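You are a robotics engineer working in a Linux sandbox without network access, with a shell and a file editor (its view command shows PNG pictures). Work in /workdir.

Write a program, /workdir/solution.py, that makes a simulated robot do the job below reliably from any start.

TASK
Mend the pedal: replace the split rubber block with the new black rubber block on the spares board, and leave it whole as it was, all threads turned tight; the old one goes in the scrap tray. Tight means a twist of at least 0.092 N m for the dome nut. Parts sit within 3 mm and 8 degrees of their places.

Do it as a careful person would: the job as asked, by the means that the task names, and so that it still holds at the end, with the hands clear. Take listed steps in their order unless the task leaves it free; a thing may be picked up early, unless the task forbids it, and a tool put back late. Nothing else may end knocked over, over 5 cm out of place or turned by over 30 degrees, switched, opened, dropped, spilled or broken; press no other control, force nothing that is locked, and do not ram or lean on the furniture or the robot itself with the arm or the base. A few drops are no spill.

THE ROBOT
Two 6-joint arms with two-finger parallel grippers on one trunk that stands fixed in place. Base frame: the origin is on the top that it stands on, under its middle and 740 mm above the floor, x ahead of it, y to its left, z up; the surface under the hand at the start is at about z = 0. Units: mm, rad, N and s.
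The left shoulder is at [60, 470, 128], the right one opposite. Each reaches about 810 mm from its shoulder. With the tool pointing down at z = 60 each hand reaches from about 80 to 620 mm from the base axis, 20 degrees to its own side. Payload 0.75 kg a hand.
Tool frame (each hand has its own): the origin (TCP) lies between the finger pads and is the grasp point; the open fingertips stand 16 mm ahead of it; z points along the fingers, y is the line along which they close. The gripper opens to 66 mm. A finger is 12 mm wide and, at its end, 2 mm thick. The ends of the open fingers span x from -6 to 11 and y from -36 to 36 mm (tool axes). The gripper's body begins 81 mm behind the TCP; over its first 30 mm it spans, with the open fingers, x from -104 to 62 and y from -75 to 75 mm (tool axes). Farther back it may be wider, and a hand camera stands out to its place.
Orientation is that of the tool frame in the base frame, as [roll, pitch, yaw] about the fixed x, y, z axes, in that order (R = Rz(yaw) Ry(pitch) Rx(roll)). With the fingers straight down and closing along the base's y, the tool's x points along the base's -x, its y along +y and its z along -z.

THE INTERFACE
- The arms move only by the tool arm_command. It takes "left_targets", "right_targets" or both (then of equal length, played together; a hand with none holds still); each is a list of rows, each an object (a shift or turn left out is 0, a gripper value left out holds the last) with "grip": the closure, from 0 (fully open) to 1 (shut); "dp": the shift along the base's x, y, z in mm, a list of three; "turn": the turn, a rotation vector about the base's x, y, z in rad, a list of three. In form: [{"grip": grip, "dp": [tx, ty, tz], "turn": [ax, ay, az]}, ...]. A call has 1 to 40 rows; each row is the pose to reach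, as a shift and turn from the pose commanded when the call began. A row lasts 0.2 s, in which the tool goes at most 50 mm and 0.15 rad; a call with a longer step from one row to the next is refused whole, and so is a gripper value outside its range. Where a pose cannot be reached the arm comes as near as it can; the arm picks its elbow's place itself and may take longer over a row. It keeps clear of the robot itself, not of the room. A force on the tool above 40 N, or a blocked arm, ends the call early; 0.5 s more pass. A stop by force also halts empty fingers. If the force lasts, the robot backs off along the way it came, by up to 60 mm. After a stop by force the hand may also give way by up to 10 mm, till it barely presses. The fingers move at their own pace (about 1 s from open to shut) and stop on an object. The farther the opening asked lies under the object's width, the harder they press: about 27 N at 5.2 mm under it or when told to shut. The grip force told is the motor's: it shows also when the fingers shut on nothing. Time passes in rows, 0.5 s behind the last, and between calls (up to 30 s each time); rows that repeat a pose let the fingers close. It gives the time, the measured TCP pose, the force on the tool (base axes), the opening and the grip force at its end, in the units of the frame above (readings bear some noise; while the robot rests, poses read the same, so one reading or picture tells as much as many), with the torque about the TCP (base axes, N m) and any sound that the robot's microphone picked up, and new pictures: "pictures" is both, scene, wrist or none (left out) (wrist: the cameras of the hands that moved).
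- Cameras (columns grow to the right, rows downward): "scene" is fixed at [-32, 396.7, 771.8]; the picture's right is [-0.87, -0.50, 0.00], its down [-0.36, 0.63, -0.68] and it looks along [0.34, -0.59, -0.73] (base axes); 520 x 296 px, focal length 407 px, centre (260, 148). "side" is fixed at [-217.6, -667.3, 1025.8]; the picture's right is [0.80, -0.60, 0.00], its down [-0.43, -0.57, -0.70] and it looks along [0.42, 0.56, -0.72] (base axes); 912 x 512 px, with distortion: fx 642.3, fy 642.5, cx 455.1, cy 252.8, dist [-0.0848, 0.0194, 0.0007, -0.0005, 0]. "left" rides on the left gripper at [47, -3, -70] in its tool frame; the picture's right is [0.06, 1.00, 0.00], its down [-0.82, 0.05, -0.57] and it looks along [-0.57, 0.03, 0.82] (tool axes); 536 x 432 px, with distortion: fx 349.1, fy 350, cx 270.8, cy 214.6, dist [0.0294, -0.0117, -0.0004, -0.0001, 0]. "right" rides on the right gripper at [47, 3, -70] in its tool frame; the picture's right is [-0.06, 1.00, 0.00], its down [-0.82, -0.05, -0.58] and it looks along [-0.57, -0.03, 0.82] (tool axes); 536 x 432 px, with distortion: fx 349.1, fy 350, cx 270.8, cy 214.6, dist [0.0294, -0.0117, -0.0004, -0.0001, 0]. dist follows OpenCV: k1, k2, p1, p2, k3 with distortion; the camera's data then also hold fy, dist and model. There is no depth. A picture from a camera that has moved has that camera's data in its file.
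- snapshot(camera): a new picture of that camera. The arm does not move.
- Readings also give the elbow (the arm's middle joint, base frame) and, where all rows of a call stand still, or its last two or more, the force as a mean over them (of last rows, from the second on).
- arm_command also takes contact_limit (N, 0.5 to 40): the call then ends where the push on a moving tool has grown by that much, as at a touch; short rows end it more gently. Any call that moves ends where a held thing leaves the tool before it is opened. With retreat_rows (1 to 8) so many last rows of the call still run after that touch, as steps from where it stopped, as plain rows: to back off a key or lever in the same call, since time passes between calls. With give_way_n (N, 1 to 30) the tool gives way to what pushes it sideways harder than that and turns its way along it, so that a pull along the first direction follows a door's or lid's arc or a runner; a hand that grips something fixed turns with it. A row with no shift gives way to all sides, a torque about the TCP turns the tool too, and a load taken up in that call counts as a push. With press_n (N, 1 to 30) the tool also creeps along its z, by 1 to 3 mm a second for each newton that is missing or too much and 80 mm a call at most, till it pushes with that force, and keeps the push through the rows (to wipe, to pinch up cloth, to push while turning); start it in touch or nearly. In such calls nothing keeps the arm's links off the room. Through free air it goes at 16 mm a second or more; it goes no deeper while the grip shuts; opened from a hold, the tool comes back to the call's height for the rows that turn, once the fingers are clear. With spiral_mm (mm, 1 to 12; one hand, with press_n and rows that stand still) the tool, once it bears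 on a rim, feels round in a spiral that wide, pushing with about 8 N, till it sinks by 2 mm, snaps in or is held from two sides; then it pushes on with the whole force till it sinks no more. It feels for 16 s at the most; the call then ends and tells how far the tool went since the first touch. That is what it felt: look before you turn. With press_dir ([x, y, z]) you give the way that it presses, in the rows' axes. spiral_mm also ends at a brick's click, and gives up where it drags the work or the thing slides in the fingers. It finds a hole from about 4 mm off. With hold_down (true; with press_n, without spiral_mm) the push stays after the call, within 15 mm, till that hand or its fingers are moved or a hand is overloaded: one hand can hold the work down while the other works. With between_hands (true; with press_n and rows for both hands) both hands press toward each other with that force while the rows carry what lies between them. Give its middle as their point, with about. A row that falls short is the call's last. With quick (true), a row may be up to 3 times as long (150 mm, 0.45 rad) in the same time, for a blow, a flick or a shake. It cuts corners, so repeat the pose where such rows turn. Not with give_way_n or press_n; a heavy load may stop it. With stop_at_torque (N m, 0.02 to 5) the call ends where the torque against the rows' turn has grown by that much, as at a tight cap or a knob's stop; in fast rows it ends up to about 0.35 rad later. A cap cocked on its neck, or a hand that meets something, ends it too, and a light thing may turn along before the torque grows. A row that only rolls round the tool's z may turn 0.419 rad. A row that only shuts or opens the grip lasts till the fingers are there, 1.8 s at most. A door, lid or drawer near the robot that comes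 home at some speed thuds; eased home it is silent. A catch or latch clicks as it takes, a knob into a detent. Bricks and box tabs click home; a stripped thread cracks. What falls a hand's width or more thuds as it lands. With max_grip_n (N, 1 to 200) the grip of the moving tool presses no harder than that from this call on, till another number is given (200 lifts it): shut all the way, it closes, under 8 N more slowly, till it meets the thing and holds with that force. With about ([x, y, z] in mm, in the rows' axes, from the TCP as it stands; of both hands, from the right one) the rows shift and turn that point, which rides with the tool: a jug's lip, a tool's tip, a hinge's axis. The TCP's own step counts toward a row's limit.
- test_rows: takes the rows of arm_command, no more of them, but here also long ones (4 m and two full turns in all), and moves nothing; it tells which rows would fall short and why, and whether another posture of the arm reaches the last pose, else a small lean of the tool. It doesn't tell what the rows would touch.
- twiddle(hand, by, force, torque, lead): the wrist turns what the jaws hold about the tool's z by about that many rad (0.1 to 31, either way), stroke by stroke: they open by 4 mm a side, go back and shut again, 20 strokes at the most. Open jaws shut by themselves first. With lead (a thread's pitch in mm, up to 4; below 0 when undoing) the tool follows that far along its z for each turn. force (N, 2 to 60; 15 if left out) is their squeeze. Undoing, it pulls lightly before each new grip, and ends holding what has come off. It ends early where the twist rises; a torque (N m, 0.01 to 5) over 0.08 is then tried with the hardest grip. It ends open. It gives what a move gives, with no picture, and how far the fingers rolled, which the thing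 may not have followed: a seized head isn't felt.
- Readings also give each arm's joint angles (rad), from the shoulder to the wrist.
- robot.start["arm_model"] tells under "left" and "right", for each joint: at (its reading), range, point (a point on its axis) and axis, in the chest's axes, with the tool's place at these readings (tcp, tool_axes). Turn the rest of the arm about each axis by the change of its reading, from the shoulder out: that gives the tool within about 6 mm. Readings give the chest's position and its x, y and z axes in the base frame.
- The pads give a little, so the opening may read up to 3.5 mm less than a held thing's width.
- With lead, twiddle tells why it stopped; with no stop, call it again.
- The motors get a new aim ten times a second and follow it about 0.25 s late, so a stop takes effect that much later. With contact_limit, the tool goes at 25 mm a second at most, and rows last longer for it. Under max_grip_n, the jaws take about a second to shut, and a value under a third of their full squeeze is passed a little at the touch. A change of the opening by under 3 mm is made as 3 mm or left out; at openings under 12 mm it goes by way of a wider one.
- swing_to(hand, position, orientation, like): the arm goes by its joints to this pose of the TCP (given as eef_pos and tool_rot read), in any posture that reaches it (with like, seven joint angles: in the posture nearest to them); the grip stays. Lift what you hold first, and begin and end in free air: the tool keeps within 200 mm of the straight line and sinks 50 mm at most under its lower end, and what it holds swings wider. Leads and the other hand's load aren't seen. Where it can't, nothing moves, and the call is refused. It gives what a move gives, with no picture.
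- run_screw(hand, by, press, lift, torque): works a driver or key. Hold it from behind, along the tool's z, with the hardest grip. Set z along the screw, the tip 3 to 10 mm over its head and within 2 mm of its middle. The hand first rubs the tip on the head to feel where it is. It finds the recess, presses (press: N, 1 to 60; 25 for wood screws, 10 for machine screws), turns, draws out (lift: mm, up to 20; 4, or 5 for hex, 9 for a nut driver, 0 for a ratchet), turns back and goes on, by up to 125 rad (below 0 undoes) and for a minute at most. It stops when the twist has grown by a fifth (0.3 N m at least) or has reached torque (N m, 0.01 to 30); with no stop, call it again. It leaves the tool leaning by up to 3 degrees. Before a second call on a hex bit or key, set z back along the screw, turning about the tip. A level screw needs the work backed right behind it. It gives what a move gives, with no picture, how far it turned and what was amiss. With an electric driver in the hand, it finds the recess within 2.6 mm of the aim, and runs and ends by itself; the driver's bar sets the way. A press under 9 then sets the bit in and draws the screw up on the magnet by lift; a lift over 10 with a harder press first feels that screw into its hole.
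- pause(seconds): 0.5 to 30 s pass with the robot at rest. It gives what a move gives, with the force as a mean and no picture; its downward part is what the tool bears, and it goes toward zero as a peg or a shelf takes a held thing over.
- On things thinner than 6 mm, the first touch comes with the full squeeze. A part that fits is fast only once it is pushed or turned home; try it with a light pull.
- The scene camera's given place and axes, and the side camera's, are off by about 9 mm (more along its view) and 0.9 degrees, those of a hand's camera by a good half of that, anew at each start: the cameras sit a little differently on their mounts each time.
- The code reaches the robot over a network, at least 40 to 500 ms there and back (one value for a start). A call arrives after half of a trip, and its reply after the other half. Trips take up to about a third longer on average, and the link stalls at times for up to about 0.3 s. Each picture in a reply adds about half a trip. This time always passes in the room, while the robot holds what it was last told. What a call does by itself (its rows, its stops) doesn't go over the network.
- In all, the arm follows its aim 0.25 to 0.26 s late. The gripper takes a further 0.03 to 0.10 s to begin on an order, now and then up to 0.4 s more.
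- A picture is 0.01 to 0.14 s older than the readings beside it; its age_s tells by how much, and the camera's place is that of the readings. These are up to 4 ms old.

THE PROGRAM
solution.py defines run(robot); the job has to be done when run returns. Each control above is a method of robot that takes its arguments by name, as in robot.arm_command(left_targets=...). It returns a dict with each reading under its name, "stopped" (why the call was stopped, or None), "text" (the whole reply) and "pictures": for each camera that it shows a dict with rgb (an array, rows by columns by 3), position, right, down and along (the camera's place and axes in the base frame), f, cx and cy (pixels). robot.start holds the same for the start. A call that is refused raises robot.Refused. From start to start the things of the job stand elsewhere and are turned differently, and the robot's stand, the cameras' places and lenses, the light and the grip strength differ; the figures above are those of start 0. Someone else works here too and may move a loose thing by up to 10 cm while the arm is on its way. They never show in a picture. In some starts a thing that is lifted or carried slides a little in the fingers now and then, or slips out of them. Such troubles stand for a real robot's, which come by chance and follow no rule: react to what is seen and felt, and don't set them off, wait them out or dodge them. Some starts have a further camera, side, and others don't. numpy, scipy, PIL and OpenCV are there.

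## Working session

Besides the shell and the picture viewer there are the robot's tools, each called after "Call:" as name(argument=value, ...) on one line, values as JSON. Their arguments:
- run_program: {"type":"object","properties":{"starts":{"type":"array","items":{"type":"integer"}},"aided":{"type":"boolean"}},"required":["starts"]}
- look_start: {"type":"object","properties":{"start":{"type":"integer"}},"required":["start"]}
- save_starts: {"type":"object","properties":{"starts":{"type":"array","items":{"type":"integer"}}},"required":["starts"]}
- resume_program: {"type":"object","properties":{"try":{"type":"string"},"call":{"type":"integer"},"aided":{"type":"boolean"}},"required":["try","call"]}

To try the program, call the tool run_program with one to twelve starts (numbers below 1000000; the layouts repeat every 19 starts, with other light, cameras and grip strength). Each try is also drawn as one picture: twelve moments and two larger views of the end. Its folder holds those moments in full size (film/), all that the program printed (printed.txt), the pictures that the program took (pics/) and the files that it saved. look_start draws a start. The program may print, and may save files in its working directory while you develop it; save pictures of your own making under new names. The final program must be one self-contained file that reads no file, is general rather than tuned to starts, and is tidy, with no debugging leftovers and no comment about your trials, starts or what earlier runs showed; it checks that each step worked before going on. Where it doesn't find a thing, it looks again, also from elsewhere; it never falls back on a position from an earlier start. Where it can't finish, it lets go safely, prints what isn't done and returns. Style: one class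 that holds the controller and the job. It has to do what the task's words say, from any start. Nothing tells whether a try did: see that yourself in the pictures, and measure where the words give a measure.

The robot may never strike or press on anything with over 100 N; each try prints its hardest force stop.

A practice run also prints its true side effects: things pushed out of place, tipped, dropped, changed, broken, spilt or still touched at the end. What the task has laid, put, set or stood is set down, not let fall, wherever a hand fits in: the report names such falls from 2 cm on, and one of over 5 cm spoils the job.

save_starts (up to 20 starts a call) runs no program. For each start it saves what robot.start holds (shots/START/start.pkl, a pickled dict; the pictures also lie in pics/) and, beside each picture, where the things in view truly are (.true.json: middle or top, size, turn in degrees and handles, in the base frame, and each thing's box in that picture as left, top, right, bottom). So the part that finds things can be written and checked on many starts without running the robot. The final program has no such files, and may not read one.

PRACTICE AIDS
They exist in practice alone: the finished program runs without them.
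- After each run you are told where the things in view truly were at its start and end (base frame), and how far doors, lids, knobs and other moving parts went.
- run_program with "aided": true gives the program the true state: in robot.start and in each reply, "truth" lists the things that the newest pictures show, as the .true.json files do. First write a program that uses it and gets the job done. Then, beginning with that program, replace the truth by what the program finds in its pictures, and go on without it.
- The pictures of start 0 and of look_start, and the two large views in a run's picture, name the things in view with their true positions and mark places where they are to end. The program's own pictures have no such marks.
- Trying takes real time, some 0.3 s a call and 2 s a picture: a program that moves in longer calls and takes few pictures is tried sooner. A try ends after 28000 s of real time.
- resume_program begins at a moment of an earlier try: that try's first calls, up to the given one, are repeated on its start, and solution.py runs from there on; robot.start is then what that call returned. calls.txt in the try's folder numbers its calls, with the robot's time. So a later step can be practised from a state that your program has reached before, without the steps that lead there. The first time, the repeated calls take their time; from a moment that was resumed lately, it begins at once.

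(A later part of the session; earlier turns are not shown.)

Call:
run_program(starts=[8,21,22,24,25,26], aided=true)

```text
start 8: the program ran to its end; ended at 980 s after 465 calls; force stops 0; side effects: none; picture: runs/032_start8/film.png
truly, at the start (base frame, mm): pedal holder middle [341.0, 18.0, 67.0], turned -91.0 degrees; black rubber block middle [342.0, 52.0, 88.0], turned -91.0 degrees; black rubber block middle [266.0, 161.0, 45.0], turned -133.0 degrees; pedal end plate middle [341.0, 18.0, 126.0], turned -91.0 degrees; dome nut middle [342.0, 52.0, 132.0], turned -91.0 degrees; dome nut middle [340.0, -16.0, 132.0], turned -91.0 degrees; split rubber block middle [340.0, -16.0, 88.0], turned -91.0 degrees; scrap tray top [253.0, -176.0, 4.0], turned -105.0 degrees; spares board middle [264.0, 209.0, 16.0], turned -87.0 degrees; scrap tray middle [253.0, -176.0, 15.0], turned -105.0 degrees; pedal leaflet middle [530.0, 22.0, 133.0], turned -94.0 degrees; folded orange t-shirt middle [359.0, 457.0, 31.0], turned -89.0 degrees; folded orange t-shirt middle [368.0, 462.0, 10.0], turned -91.0 degrees
truly, at the end (base frame, mm): pedal holder middle [341.0, 18.0, 67.0], turned -91.0 degrees; black rubber block middle [342.0, 52.0, 88.0], turned -91.0 degrees; black rubber block middle [340.0, -17.0, 88.0], turned 91.0 degrees; pedal end plate middle [341.0, 18.0, 127.0], turned -91.0 degrees; dome nut middle [225.0, 34.0, 8.0], turned 169.0 degrees; dome nut middle [179.0, 36.0, 8.0], turned -91.0 degrees; split rubber block middle [251.0, -177.0, 37.0], turned 120.0 degrees; scrap tray top [253.0, -176.0, 4.0], turned -105.0 degrees; folded orange t-shirt middle [359.0, 457.0, 31.0], turned -89.0 degrees; folded blue shorts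 middle [361.0, -460.0, 24.0], turned -89.0 degrees; folded blue shorts middle [367.0, -454.0, 8.0], turned -91.0 degrees; folded orange t-shirt middle [368.0, 462.0, 10.0], turned -91.0 degrees; spares board middle [264.0, 209.0, 16.0], turned -87.0 degrees; scrap tray middle [253.0, -176.0, 15.0], turned -105.0 degrees; blue shorts middle [622.0, 417.0, 34.0], its own corners (two of the hem, then the upper outer ends) [[573.0, 425.0, 1.0], [580.0, 306.0, 1.0], [687.0, 295.0, 4.0], [713.0, 443.0, 3.0]], the middle of its top edge [642.0, 338.0, 1.0], 18% lying open; orange t-shirt middle [634.0, -355.0, 35.0], its own corners (two of the hem, then the upper outer ends) [[553.0, -350.0, 2.0], [629.0, -332.0, 1.0], [650.0, -453.0, 1.0], [573.0, -282.0, 3.0]], the middle of its top edge [726.0, -407.0, 2.0], 17% lying open
Trouble: practice drop.
Trouble: the left arm was stopped: stopped in row 6 (left hand): the held thing left the tool; the commanded pose is now the measured one.
Trouble: the second dome nut is not where it was.
Trouble: the second dome nut is not where it was.
Trouble: the second dome nut is not where it was.
Trouble: the second dome nut is not where it was.
Trouble: the second dome nut is not where it was.
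Trouble: the second dome nut is not where it was.
Trouble: the second dome nut is not to be seen.
Not done: fasten the second nut; fasten the first nut.

start 21: the program ran to its end; ended at 1104 s after 659 calls; force stops 0; side effects: none; picture: runs/032_start21/film.png
truly, at the start (base frame, mm): pedal holder middle [347.0, -36.0, 67.0], turned -113.0 degrees; black rubber block middle [360.0, -4.0, 88.0], turned -113.0 degrees; black rubber block middle [226.0, 148.0, 45.0], turned 156.0 degrees; pedal end plate middle [347.0, -36.0, 126.0], turned -113.0 degrees; dome nut middle [360.0, -4.0, 132.0], turned -113.0 degrees; dome nut middle [334.0, -67.0, 132.0], turned -113.0 degrees; split rubber block middle [334.0, -67.0, 88.0], turned -113.0 degrees; scrap tray top [257.0, -227.0, 4.0], turned -101.0 degrees; scrap tray middle [257.0, -227.0, 15.0], turned -101.0 degrees; spares board middle [259.0, 160.0, 16.0], turned -95.0 degrees; pedal leaflet middle [550.0, -23.0, 133.0], turned -90.0 degrees; folded blue shorts middle [361.0, -510.0, 24.0], turned -89.0 degrees; folded blue shorts middle [367.0, -504.0, 8.0], turned -91.0 degrees; folded orange t-shirt middle [359.0, 407.0, 31.0], turned -89.0 degrees
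truly, at the end (base frame, mm): pedal holder middle [347.0, -36.0, 67.0], turned -113.0 degrees; black rubber block middle [360.0, -5.0, 88.0], turned -113.0 degrees; black rubber block middle [333.0, -68.0, 88.0], turned -23.0 degrees; pedal end plate middle [346.0, -36.0, 126.0], turned -113.0 degrees; dome nut middle [360.0, -5.0, 132.0], turned 2.0 degrees; dome nut middle [334.0, -67.0, 132.0], turned -87.0 degrees; split rubber block middle [257.0, -225.0, 37.0], turned 124.0 degrees; scrap tray top [257.0, -227.0, 4.0], turned -101.0 degrees; folded orange t-shirt middle [359.0, 407.0, 31.0], turned -89.0 degrees; folded blue shorts middle [361.0, -510.0, 24.0], turned -89.0 degrees; folded orange t-shirt middle [368.0, 412.0, 10.0], turned -91.0 degrees; folded blue shorts middle [367.0, -504.0, 8.0], turned -91.0 degrees; scrap tray middle [257.0, -227.0, 15.0], turned -101.0 degrees; spares board middle [259.0, 160.0, 16.0], turned -95.0 degrees; orange t-shirt middle [634.0, -405.0, 35.0], its own corners (two of the hem, then the upper outer ends) [[554.0, -400.0, 2.0], [629.0, -382.0, 1.0], [651.0, -503.0, 1.0], [573.0, -332.0, 3.0]], the middle of its top edge [726.0, -457.0, 2.0], 17% lying open; blue shorts middle [622.0, 367.0, 34.0], its own corners (two of the hem, then the upper outer ends) [[573.0, 375.0, 1.0], [580.0, 256.0, 1.0], [687.0, 245.0, 4.0], [713.0, 393.0, 3.0]], the middle of its top edge [642.0, 288.0, 1.0], 18% lying open
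Trouble: practice drop.
Trouble: practice drop.
The second dome nut is tight at about 0.25 N m.
The first dome nut is tight at about 0.26 N m.
The pedal is mended.

start 22: the program ran to its end; ended at 1283 s after 630 calls; force stops 0; side effects: none; picture: runs/032_start22/film.png
truly, at the start (base frame, mm): pedal holder middle [337.0, 12.0, 67.0], turned -89.0 degrees; black rubber block middle [336.0, 46.0, 88.0], turned -89.0 degrees; black rubber block middle [207.0, 70.0, 33.0], turned -92.0 degrees; pedal end plate middle [337.0, 12.0, 126.0], turned -89.0 degrees; dome nut middle [336.0, 46.0, 132.0], turned -89.0 degrees; dome nut middle [337.0, -22.0, 132.0], turned -89.0 degrees; split rubber block middle [337.0, -22.0, 88.0], turned -89.0 degrees; scrap tray top [250.0, -177.0, 4.0], turned -121.0 degrees; scrap tray middle [250.0, -177.0, 15.0], turned -121.0 degrees; spares board middle [248.0, 198.0, 16.0], turned -83.0 degrees; pedal leaflet middle [541.0, 5.0, 133.0], turned -91.0 degrees; folded blue shorts middle [361.0, -460.0, 24.0], turned -89.0 degrees; folded blue shorts middle [367.0, -454.0, 8.0], turned -91.0 degrees; folded orange t-shirt middle [359.0, 457.0, 31.0], turned -89.0 degrees; folded orange t-shirt middle [368.0, 462.0, 10.0], turned -91.0 degrees; orange t-shirt middle [634.0, -355.0, 35.0], its own corners (two of the hem, then the upper outer ends) [[553.0, -350.0, 2.0], [629.0, -332.0, 1.0], [650.0, -453.0, 1.0], [573.0, -282.0, 3.0]], the middle of its top edge [726.0, -407.0, 2.0], 17% lying open
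truly, at the end (base frame, mm): pedal holder middle [337.0, 12.0, 67.0], turned -89.0 degrees; black rubber block middle [337.0, 46.0, 88.0], turned -90.0 degrees; black rubber block middle [337.0, -23.0, 88.0], turned -89.0 degrees; pedal end plate middle [337.0, 12.0, 126.0], turned -89.0 degrees; dome nut middle [336.0, 46.0, 132.0], turned -161.0 degrees; dome nut middle [337.0, -22.0, 132.0], turned 102.0 degrees; split rubber block middle [248.0, -174.0, 37.0], turned 149.0 degrees; scrap tray top [250.0, -177.0, 4.0], turned -121.0 degrees; folded orange t-shirt middle [359.0, 457.0, 31.0], turned -89.0 degrees; folded blue shorts middle [361.0, -460.0, 24.0], turned -89.0 degrees; folded orange t-shirt middle [368.0, 462.0, 10.0], turned -91.0 degrees; folded blue shorts middle [367.0, -454.0, 8.0], turned -91.0 degrees; spares board middle [248.0, 198.0, 16.0], turned -83.0 degrees; scrap tray middle [250.0, -177.0, 15.0], turned -121.0 degrees; blue shorts middle [622.0, 417.0, 34.0], its own corners (two of the hem, then the upper outer ends) [[573.0, 425.0, 1.0], [580.0, 306.0, 1.0], [687.0, 295.0, 4.0], [713.0, 443.0, 3.0]], the middle of its top edge [642.0, 338.0, 1.0], 18% lying open; orange t-shirt middle [634.0, -355.0, 35.0], its own corners (two of the hem, then the upper outer ends) [[553.0, -350.0, 2.0], [629.0, -332.0, 1.0], [650.0, -453.0, 1.0], [573.0, -282.0, 3.0]], the middle of its top edge [726.0, -407.0, 2.0], 17% lying open
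Trouble: practice drop.
The second dome nut is tight at about 0.15 N m.
Trouble: practice drop.
The first dome nut is tight at about 0.15 N m.
The pedal is mended.

start 24: the program ran to its end; ended at 1520 s after 806 calls; force stops 0; side effects: none; picture: runs/032_start24/film.png
truly, at the start (base frame, mm): pedal holder middle [361.0, 63.0, 67.0], turned -105.0 degrees; black rubber block middle [369.0, 96.0, 88.0], turned -105.0 degrees; black rubber block middle [224.0, 13.0, 33.0], turned 48.0 degrees; pedal end plate middle [361.0, 63.0, 126.0], turned -105.0 degrees; dome nut middle [369.0, 96.0, 132.0], turned -105.0 degrees; dome nut middle [352.0, 30.0, 132.0], turned -105.0 degrees; split rubber block middle [352.0, 30.0, 88.0], turned -105.0 degrees; scrap tray top [293.0, -118.0, 4.0], turned -74.0 degrees; scrap tray middle [293.0, -118.0, 15.0], turned -74.0 degrees; spares board middle [264.0, 261.0, 16.0], turned -84.0 degrees; pedal leaflet middle [545.0, 76.0, 133.0], turned -89.0 degrees; folded blue shorts middle [361.0, -410.0, 24.0], turned -89.0 degrees; folded orange t-shirt middle [359.0, 507.0, 31.0], turned -89.0 degrees; folded blue shorts middle [367.0, -404.0, 8.0], turned -91.0 degrees; folded orange t-shirt middle [368.0, 512.0, 10.0], turned -91.0 degrees
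truly, at the end (base frame, mm): pedal holder middle [361.0, 63.0, 67.0], turned -105.0 degrees; black rubber block middle [369.0, 96.0, 88.0], turned -105.0 degrees; black rubber block middle [352.0, 29.0, 88.0], turned 165.0 degrees; pedal end plate middle [360.0, 62.0, 126.0], turned -105.0 degrees; dome nut middle [369.0, 95.0, 132.0], turned -98.0 degrees; dome nut middle [352.0, 30.0, 132.0], turned -160.0 degrees; split rubber block middle [282.0, -90.0, 37.0], turned -29.0 degrees; scrap tray top [290.0, -119.0, 4.0], turned -75.0 degrees; folded blue shorts middle [361.0, -410.0, 24.0], turned -89.0 degrees; folded orange t-shirt middle [359.0, 507.0, 31.0], turned -89.0 degrees; folded blue shorts middle [367.0, -404.0, 8.0], turned -91.0 degrees; folded orange t-shirt middle [368.0, 512.0, 10.0], turned -91.0 degrees; spares board middle [264.0, 261.0, 16.0], turned -84.0 degrees; scrap tray middle [290.0, -119.0, 15.0], turned -75.0 degrees; blue shorts middle [622.0, 467.0, 34.0], its own corners (two of the hem, then the upper outer ends) [[573.0, 475.0, 1.0], [580.0, 356.0, 1.0], [687.0, 345.0, 4.0], [713.0, 493.0, 3.0]], the middle of its top edge [642.0, 388.0, 1.0], 18% lying open; orange t-shirt middle [634.0, -305.0, 35.0], its own corners (two of the hem, then the upper outer ends) [[553.0, -300.0, 2.0], [629.0, -282.0, 1.0], [650.0, -403.0, 1.0], [573.0, -232.0, 3.0]], the middle of its top edge [726.0, -357.0, 2.0], 17% lying open
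Trouble: practice drop.
Trouble: something is in the end plate's way.
Trouble: practice drop.
The second dome nut is tight at about 0.23 N m.
Trouble: the first dome nut is not where it was put.
Trouble: the first dome nut is not to be seen.
Trouble: the first dome nut is not to be seen.
Trouble: the first dome nut is not to be seen.
Trouble: the first dome nut is not where it was put.
The first dome nut is tight at about 0.22 N m.
The pedal is mended.

start 25: the program ran to its end; ended at 1306 s after 670 calls; force stops 0; side effects: none; picture: runs/032_start25/film.png
truly, at the start (base frame, mm): pedal holder middle [216.0, 8.0, 67.0], turned -81.0 degrees; black rubber block middle [211.0, 42.0, 88.0], turned -81.0 degrees; black rubber block middle [276.0, 128.0, 45.0], turned 3.0 degrees; pedal end plate middle [216.0, 8.0, 126.0], turned -81.0 degrees; dome nut middle [211.0, 42.0, 132.0], turned -81.0 degrees; dome nut middle [221.0, -25.0, 132.0], turned -81.0 degrees; split rubber block middle [221.0, -25.0, 88.0], turned -81.0 degrees; scrap tray top [253.0, -182.0, 4.0], turned -79.0 degrees; scrap tray middle [253.0, -182.0, 15.0], turned -79.0 degrees; spares board middle [258.0, 212.0, 16.0], turned -99.0 degrees; pedal leaflet middle [552.0, 42.0, 133.0], turned -93.0 degrees; folded blue shorts middle [361.0, -460.0, 24.0], turned -89.0 degrees; folded blue shorts middle [367.0, -454.0, 8.0], turned -91.0 degrees
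truly, at the end (base frame, mm): pedal holder middle [216.0, 9.0, 67.0], turned -81.0 degrees; black rubber block middle [211.0, 42.0, 88.0], turned -79.0 degrees; black rubber block middle [222.0, -24.0, 88.0], turned 9.0 degrees; pedal end plate middle [216.0, 9.0, 126.0], turned -80.0 degrees; dome nut middle [211.0, 42.0, 132.0], turned -142.0 degrees; dome nut middle [222.0, -25.0, 132.0], turned 73.0 degrees; split rubber block middle [255.0, -180.0, 37.0], turned -34.0 degrees; scrap tray top [253.0, -182.0, 4.0], turned -79.0 degrees; folded orange t-shirt middle [359.0, 457.0, 31.0], turned -89.0 degrees; folded blue shorts middle [361.0, -460.0, 24.0], turned -89.0 degrees; folded orange t-shirt middle [368.0, 462.0, 10.0], turned -91.0 degrees; folded blue shorts middle [367.0, -454.0, 8.0], turned -91.0 degrees; spares board middle [258.0, 212.0, 16.0], turned -99.0 degrees; scrap tray middle [253.0, -182.0, 15.0], turned -79.0 degrees; blue shorts middle [622.0, 417.0, 34.0], its own corners (two of the hem, then the upper outer ends) [[573.0, 425.0, 1.0], [580.0, 306.0, 1.0], [687.0, 295.0, 4.0], [713.0, 443.0, 3.0]], the middle of its top edge [642.0, 338.0, 1.0], 18% lying open; orange t-shirt middle [634.0, -355.0, 35.0], its own corners (two of the hem, then the upper outer ends) [[553.0, -350.0, 2.0], [629.0, -332.0, 1.0], [650.0, -453.0, 1.0], [573.0, -282.0, 3.0]], the middle of its top edge [726.0, -407.0, 2.0], 17% lying open
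Trouble: the second dome nut is not where it was.
Trouble: practice drop.
The second dome nut is tight at about 0.18 N m.
Trouble: practice drop.
The first dome nut is tight at about 0.18 N m.
The pedal is mended.

start 26: the program ran to its end; ended at 1012 s after 445 calls; force stops 0; side effects: none; picture: runs/032_start26/film.png
truly, at the start (base frame, mm): pedal holder middle [163.0, 112.0, 67.0], turned -67.0 degrees; black rubber block middle [150.0, 143.0, 88.0], turned -67.0 degrees; black rubber block middle [326.0, 92.0, 33.0], turned -75.0 degrees; pedal end plate middle [163.0, 112.0, 126.0], turned -67.0 degrees; dome nut middle [150.0, 143.0, 132.0], turned -67.0 degrees; dome nut middle [177.0, 80.0, 132.0], turned -67.0 degrees; split rubber block middle [177.0, 80.0, 88.0], turned -67.0 degrees; scrap tray top [262.0, -76.0, 4.0], turned -108.0 degrees; spares board middle [247.0, 327.0, 16.0], turned -93.0 degrees; pedal leaflet middle [525.0, 108.0, 133.0], turned -74.0 degrees; folded blue shorts middle [361.0, -360.0, 24.0], turned -89.0 degrees; folded blue shorts middle [367.0, -354.0, 8.0], turned -91.0 degrees; folded orange t-shirt middle [360.0, 557.0, 31.0], turned -89.0 degrees; folded orange t-shirt middle [368.0, 562.0, 10.0], turned -91.0 degrees; scrap tray middle [262.0, -76.0, 15.0], turned -108.0 degrees
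truly, at the end (base frame, mm): pedal holder middle [163.0, 112.0, 67.0], turned -67.0 degrees; black rubber block middle [150.0, 143.0, 88.0], turned -67.0 degrees; black rubber block middle [176.0, 81.0, 88.0], turned -67.0 degrees; pedal end plate middle [163.0, 113.0, 127.0], turned -67.0 degrees; dome nut middle [143.0, 68.0, 41.0], turned 108.0 degrees; dome nut middle [256.0, 179.0, 8.0], turned 135.0 degrees; split rubber block middle [249.0, -71.0, 37.0], turned -63.0 degrees; scrap tray top [262.0, -76.0, 4.0], turned -108.0 degrees; folded blue shorts middle [361.0, -360.0, 24.0], turned -89.0 degrees; spares board middle [247.0, 327.0, 16.0], turned -93.0 degrees; folded blue shorts middle [367.0, -354.0, 8.0], turned -91.0 degrees; folded orange t-shirt middle [360.0, 557.0, 31.0], turned -89.0 degrees; folded orange t-shirt middle [368.0, 562.0, 10.0], turned -91.0 degrees; pedal leaflet middle [525.0, 108.0, 133.0], turned -74.0 degrees; scrap tray middle [262.0, -76.0, 15.0], turned -108.0 degrees; blue shorts middle [622.0, 516.0, 34.0], its own corners (two of the hem, then the upper outer ends) [[573.0, 525.0, 1.0], [580.0, 406.0, 1.0], [688.0, 394.0, 4.0], [714.0, 543.0, 3.0]], the middle of its top edge [642.0, 438.0, 1.0], 18% lying open
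Trouble: practice drop.
Trouble: there is no way to take the second dome nut to its place.
Trouble: there is no way to take the second dome nut to its place.
Trouble: there is no way to take the second dome nut to its place.
Trouble: there is no way to take the second dome nut to its place.
Trouble: the second dome nut is not to be seen.
Trouble: there is no way to take the second dome nut to its place.
Trouble: the second dome nut is not to be seen.
Not done: fasten the second nut; fasten the first nut.
```

```bash
cd /workdir; cat > my/m.sh <<'E'
#!/bin/bash
# m.sh run step [width]: compact log of one step; runs of fits are cut to the best
awk -v s="$2" '/^STEP/{on=($2==s)} on' /workdir/runs/$1/log.txt | grep -v "^    go \|^    undo\|^    do up\|^    other" | grep "^[^#]\|!!\|snapshot" | sed 's/  */ /g; s/\[ /[/g; s/ \]/]/g; s/; the commanded.*//; s/ p \[.*Tz/ Tz/; s/ snapshot.*: /:/; s/ dome nut//' | awk '/^ fit/{n++; sc=($3+0>0)?$3:$4; if(n==1||sc>b){b=sc;l=$0}; next} {if(n){print l (n>1?" /"n:""); n=0}; print} END{if(n)print l}' | awk '/^#.*}$/{printf "%s", $1; next}{print}' | cut -c1-${3:-120}
E
chmod +x my/m.sh; my/m.sh 032_start8 9 | head -70
```

```text
STEP 9 fasten ['second'] after call 306 t 672.9
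#308:'left'} match 0.57 1.06 [226.78 35.99 0.] 1.0
 match 0.5 1.06 [220.93 32.21 6.] 0.0
 fit second 0.37 52 0.54 [1.2 0.74 0.04 -0. 0. -0.5] 1.0 /3
#310:'left'} fit second 0.37 62 0.55 [-0.3 -0.53 0.16 -0. 0. 0.11] 1.0 /21
 grasp second left [0. -0. 0.] [0. 0. 19.2]
#313:'left'} fit second 0.35 67 0.92 [-1.39 1.75 0.62 0.01 -0.02 -0.3] 1.0
#315:'left'} fit second 0.26 77 0.49 [0.08 -0.58 0.73 0.01 -0.03 -0.44] 1.0
#320:'left'} fit second 0.18 100 0.4 [0.6 2.71 0.72 0.03 -0.01 1.02] 1.0
 TROUBLE the second is not where it was
#328:'left'}#330:'left'} match 0.63 1.07 [226.89 36.4 0.] 1.0
 match 0.57 1.08 [220.42 33.3 6.] 0.0
 fit second 0.37 43 0.6 [1.37 0.07 0.02 -0. -0. 0.18] 1.0 /3
#332:'left'} fit second 0.32 74 0.47 [-1.08 -1.1 0.6 0.01 -0.02 -0.5] 1.0 /21
 grasp second left [0. -0. 0.] [0. 0. 19.2]
#336:'left'} fit second 0.36 67 0.9 [-0.31 1.58 0.58 0.01 -0.01 0.27] 1.0
#339:'left'} fit second 0.19 80 0.44 [0.85 3.25 -0.08 0. 0. 0.55] 1.0
 TROUBLE the second is not where it was
#347:'left'}#349:'left'} match 0.87 1.07 [227.25 34.66 0.] 1.0
 match 0.75 1.07 [224.88 29.07 6.] 0.0
 fit second 0.46 52 0.85 [0.45 -1.29 0.33 -0. -0. -0.47] 1.0 /3
#351:'left'} fit second 0.4 62 0.58 [-0.01 -0.76 0.47 0. -0.02 0.31] 1.0 /21
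 grasp second left [0. -0. 0.] [0. 0. 19.2]
#355:'left'} fit second 0.36 67 0.82 [-0.37 2.33 0.6 0.01 -0.01 -0.28] 1.0
#358:'left'} fit second 0.29 79 0.37 [0.17 -0.71 0.91 0.02 -0.01 -0.38] 1.0
#363:'left'} fit second 0.17 87 0.34 [-1.91 2.52 0.55 0.01 -0.01 -1.44] 1.0
 TROUBLE the second is not where it was
#371:'left'}#373:'left'} match 0.87 1.09 [227.44 34.85 0.] 1.0
 match 0.76 1.07 [225.63 29.25 6.] 0.0
 match 0.31 0.32 [326.45 -227.41 6.] 0.0
 fit second 0.45 43 0.85 [0.15 -0.18 0.15 -0. -0. -0.7] 1.0 /3
#375:'left'} fit second 0.36 59 0.85 [0.42 0.95 0.15 -0. -0.01 0.6] 1.0 /21
 grasp second left [0. -0. 0.] [0. 0. 19.2]
#379:'left'} fit second 0.35 67 0.92 [-0.93 0.01 0.64 0.01 -0.02 -0.85] 1.0
#382:'left'} fit second 0.27 79 0.42 [0.13 -0.54 0.92 0.03 -0.01 -0.16] 1.0
#387:'left'} fit second 0.2 98 0.47 [-0.45 2.05 -0.02 0.03 -0.01 0.38] 1.0
 TROUBLE the second is not where it was
#395:'left'}#397:'left'} match 0.8 1.07 [227.25 35.76 0.] 1.0
 match 0.63 1.06 [220.72 33.12 6.] 0.0
 fit second 0.3 50 0.7 [-0.69 2.36 -0.07 0.01 -0. -0.18] 1.0 /3
#399:'left'} fit second 0.32 73 0.93 [1.05 -2.17 0.38 -0. 0. -0.03] 1.0 /21
 grasp second left [0. -0. 0.] [0. 0. 19.2]
#402:'left'} fit second 0.34 67 0.83 [-0.35 -0.23 0.63 0.01 -0.02 -0.03] 1.0
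#404:'left'} fit second 0.28 79 0.47 [0.2 0.12 1.06 0.03 -0.02 -0.04] 1.0
#406:'left'} fit second 0.18 99 0.41 [0.07 2.29 0.31 0.04 0. 0.68] 1.0
 TROUBLE the second is not where it was
#414:'left'}#416:'left'} match 0.7 1.07 [227.34 36.44 0.] 1.0
 match 0.54 1.08 [220.41 34.37 6.] 0.0
 fit second 0.33 40 0.64 [-0.7 2.73 -0.06 0. 0. -0.25] 1.0 /3
#418:'left'} fit second 0.37 60 0.86 [0.88 -2.46 0.28 -0.01 -0.01 0.49] 1.0 /21
 grasp second left [0. -0. 0.] [0. 0. 19.2]
#421:'left'} fit second 0.33 67 0.81 [-0.23 -0.5 0.57 0. -0.01 -0.34] 1.0
#424:'left'} fit second 0.17 80 0.38 [0.54 3.59 0.18 -0.02 0. -2.34] 1.0
 TROUBLE the second is not where it was
#432:'left'}#434:'left'} match 0.92 1.07 [226.96 35.34 0.] 1.0
 match 0.7 1.07 [220.19 33.93 6.] 0.0
 fit second 0.39 49 0.92 [-0.05 0.11 0.17 -0.01 -0. -0.45] 1.0 /3
#436:'left'} fit second 0.28 60 0.66 [-0.41 0.62 0.48 0.01 -0.02 0.52] 1.0 /21
#439:'left'}#441:'left'}#443:'left'}#445:'left'}#449:'right'}#451:'right'}#453:'right'}#455:'right'}#458:'left'} match 0
 match 0.62 1.07 [219.84 35.04 6.] 0.0
 fit second 0.32 51 0.69 [0.63 2.89 -0.14 0. -0. -0.17] 1.0 /3
#460:'left'} fit second 0.27 59 0.79 [-1.33 -2.48 0.44 0.02 -0.01 -0.] 1.0 /21
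#462:'left'}#464:'left'} TROUBLE the second is not to be seen
```

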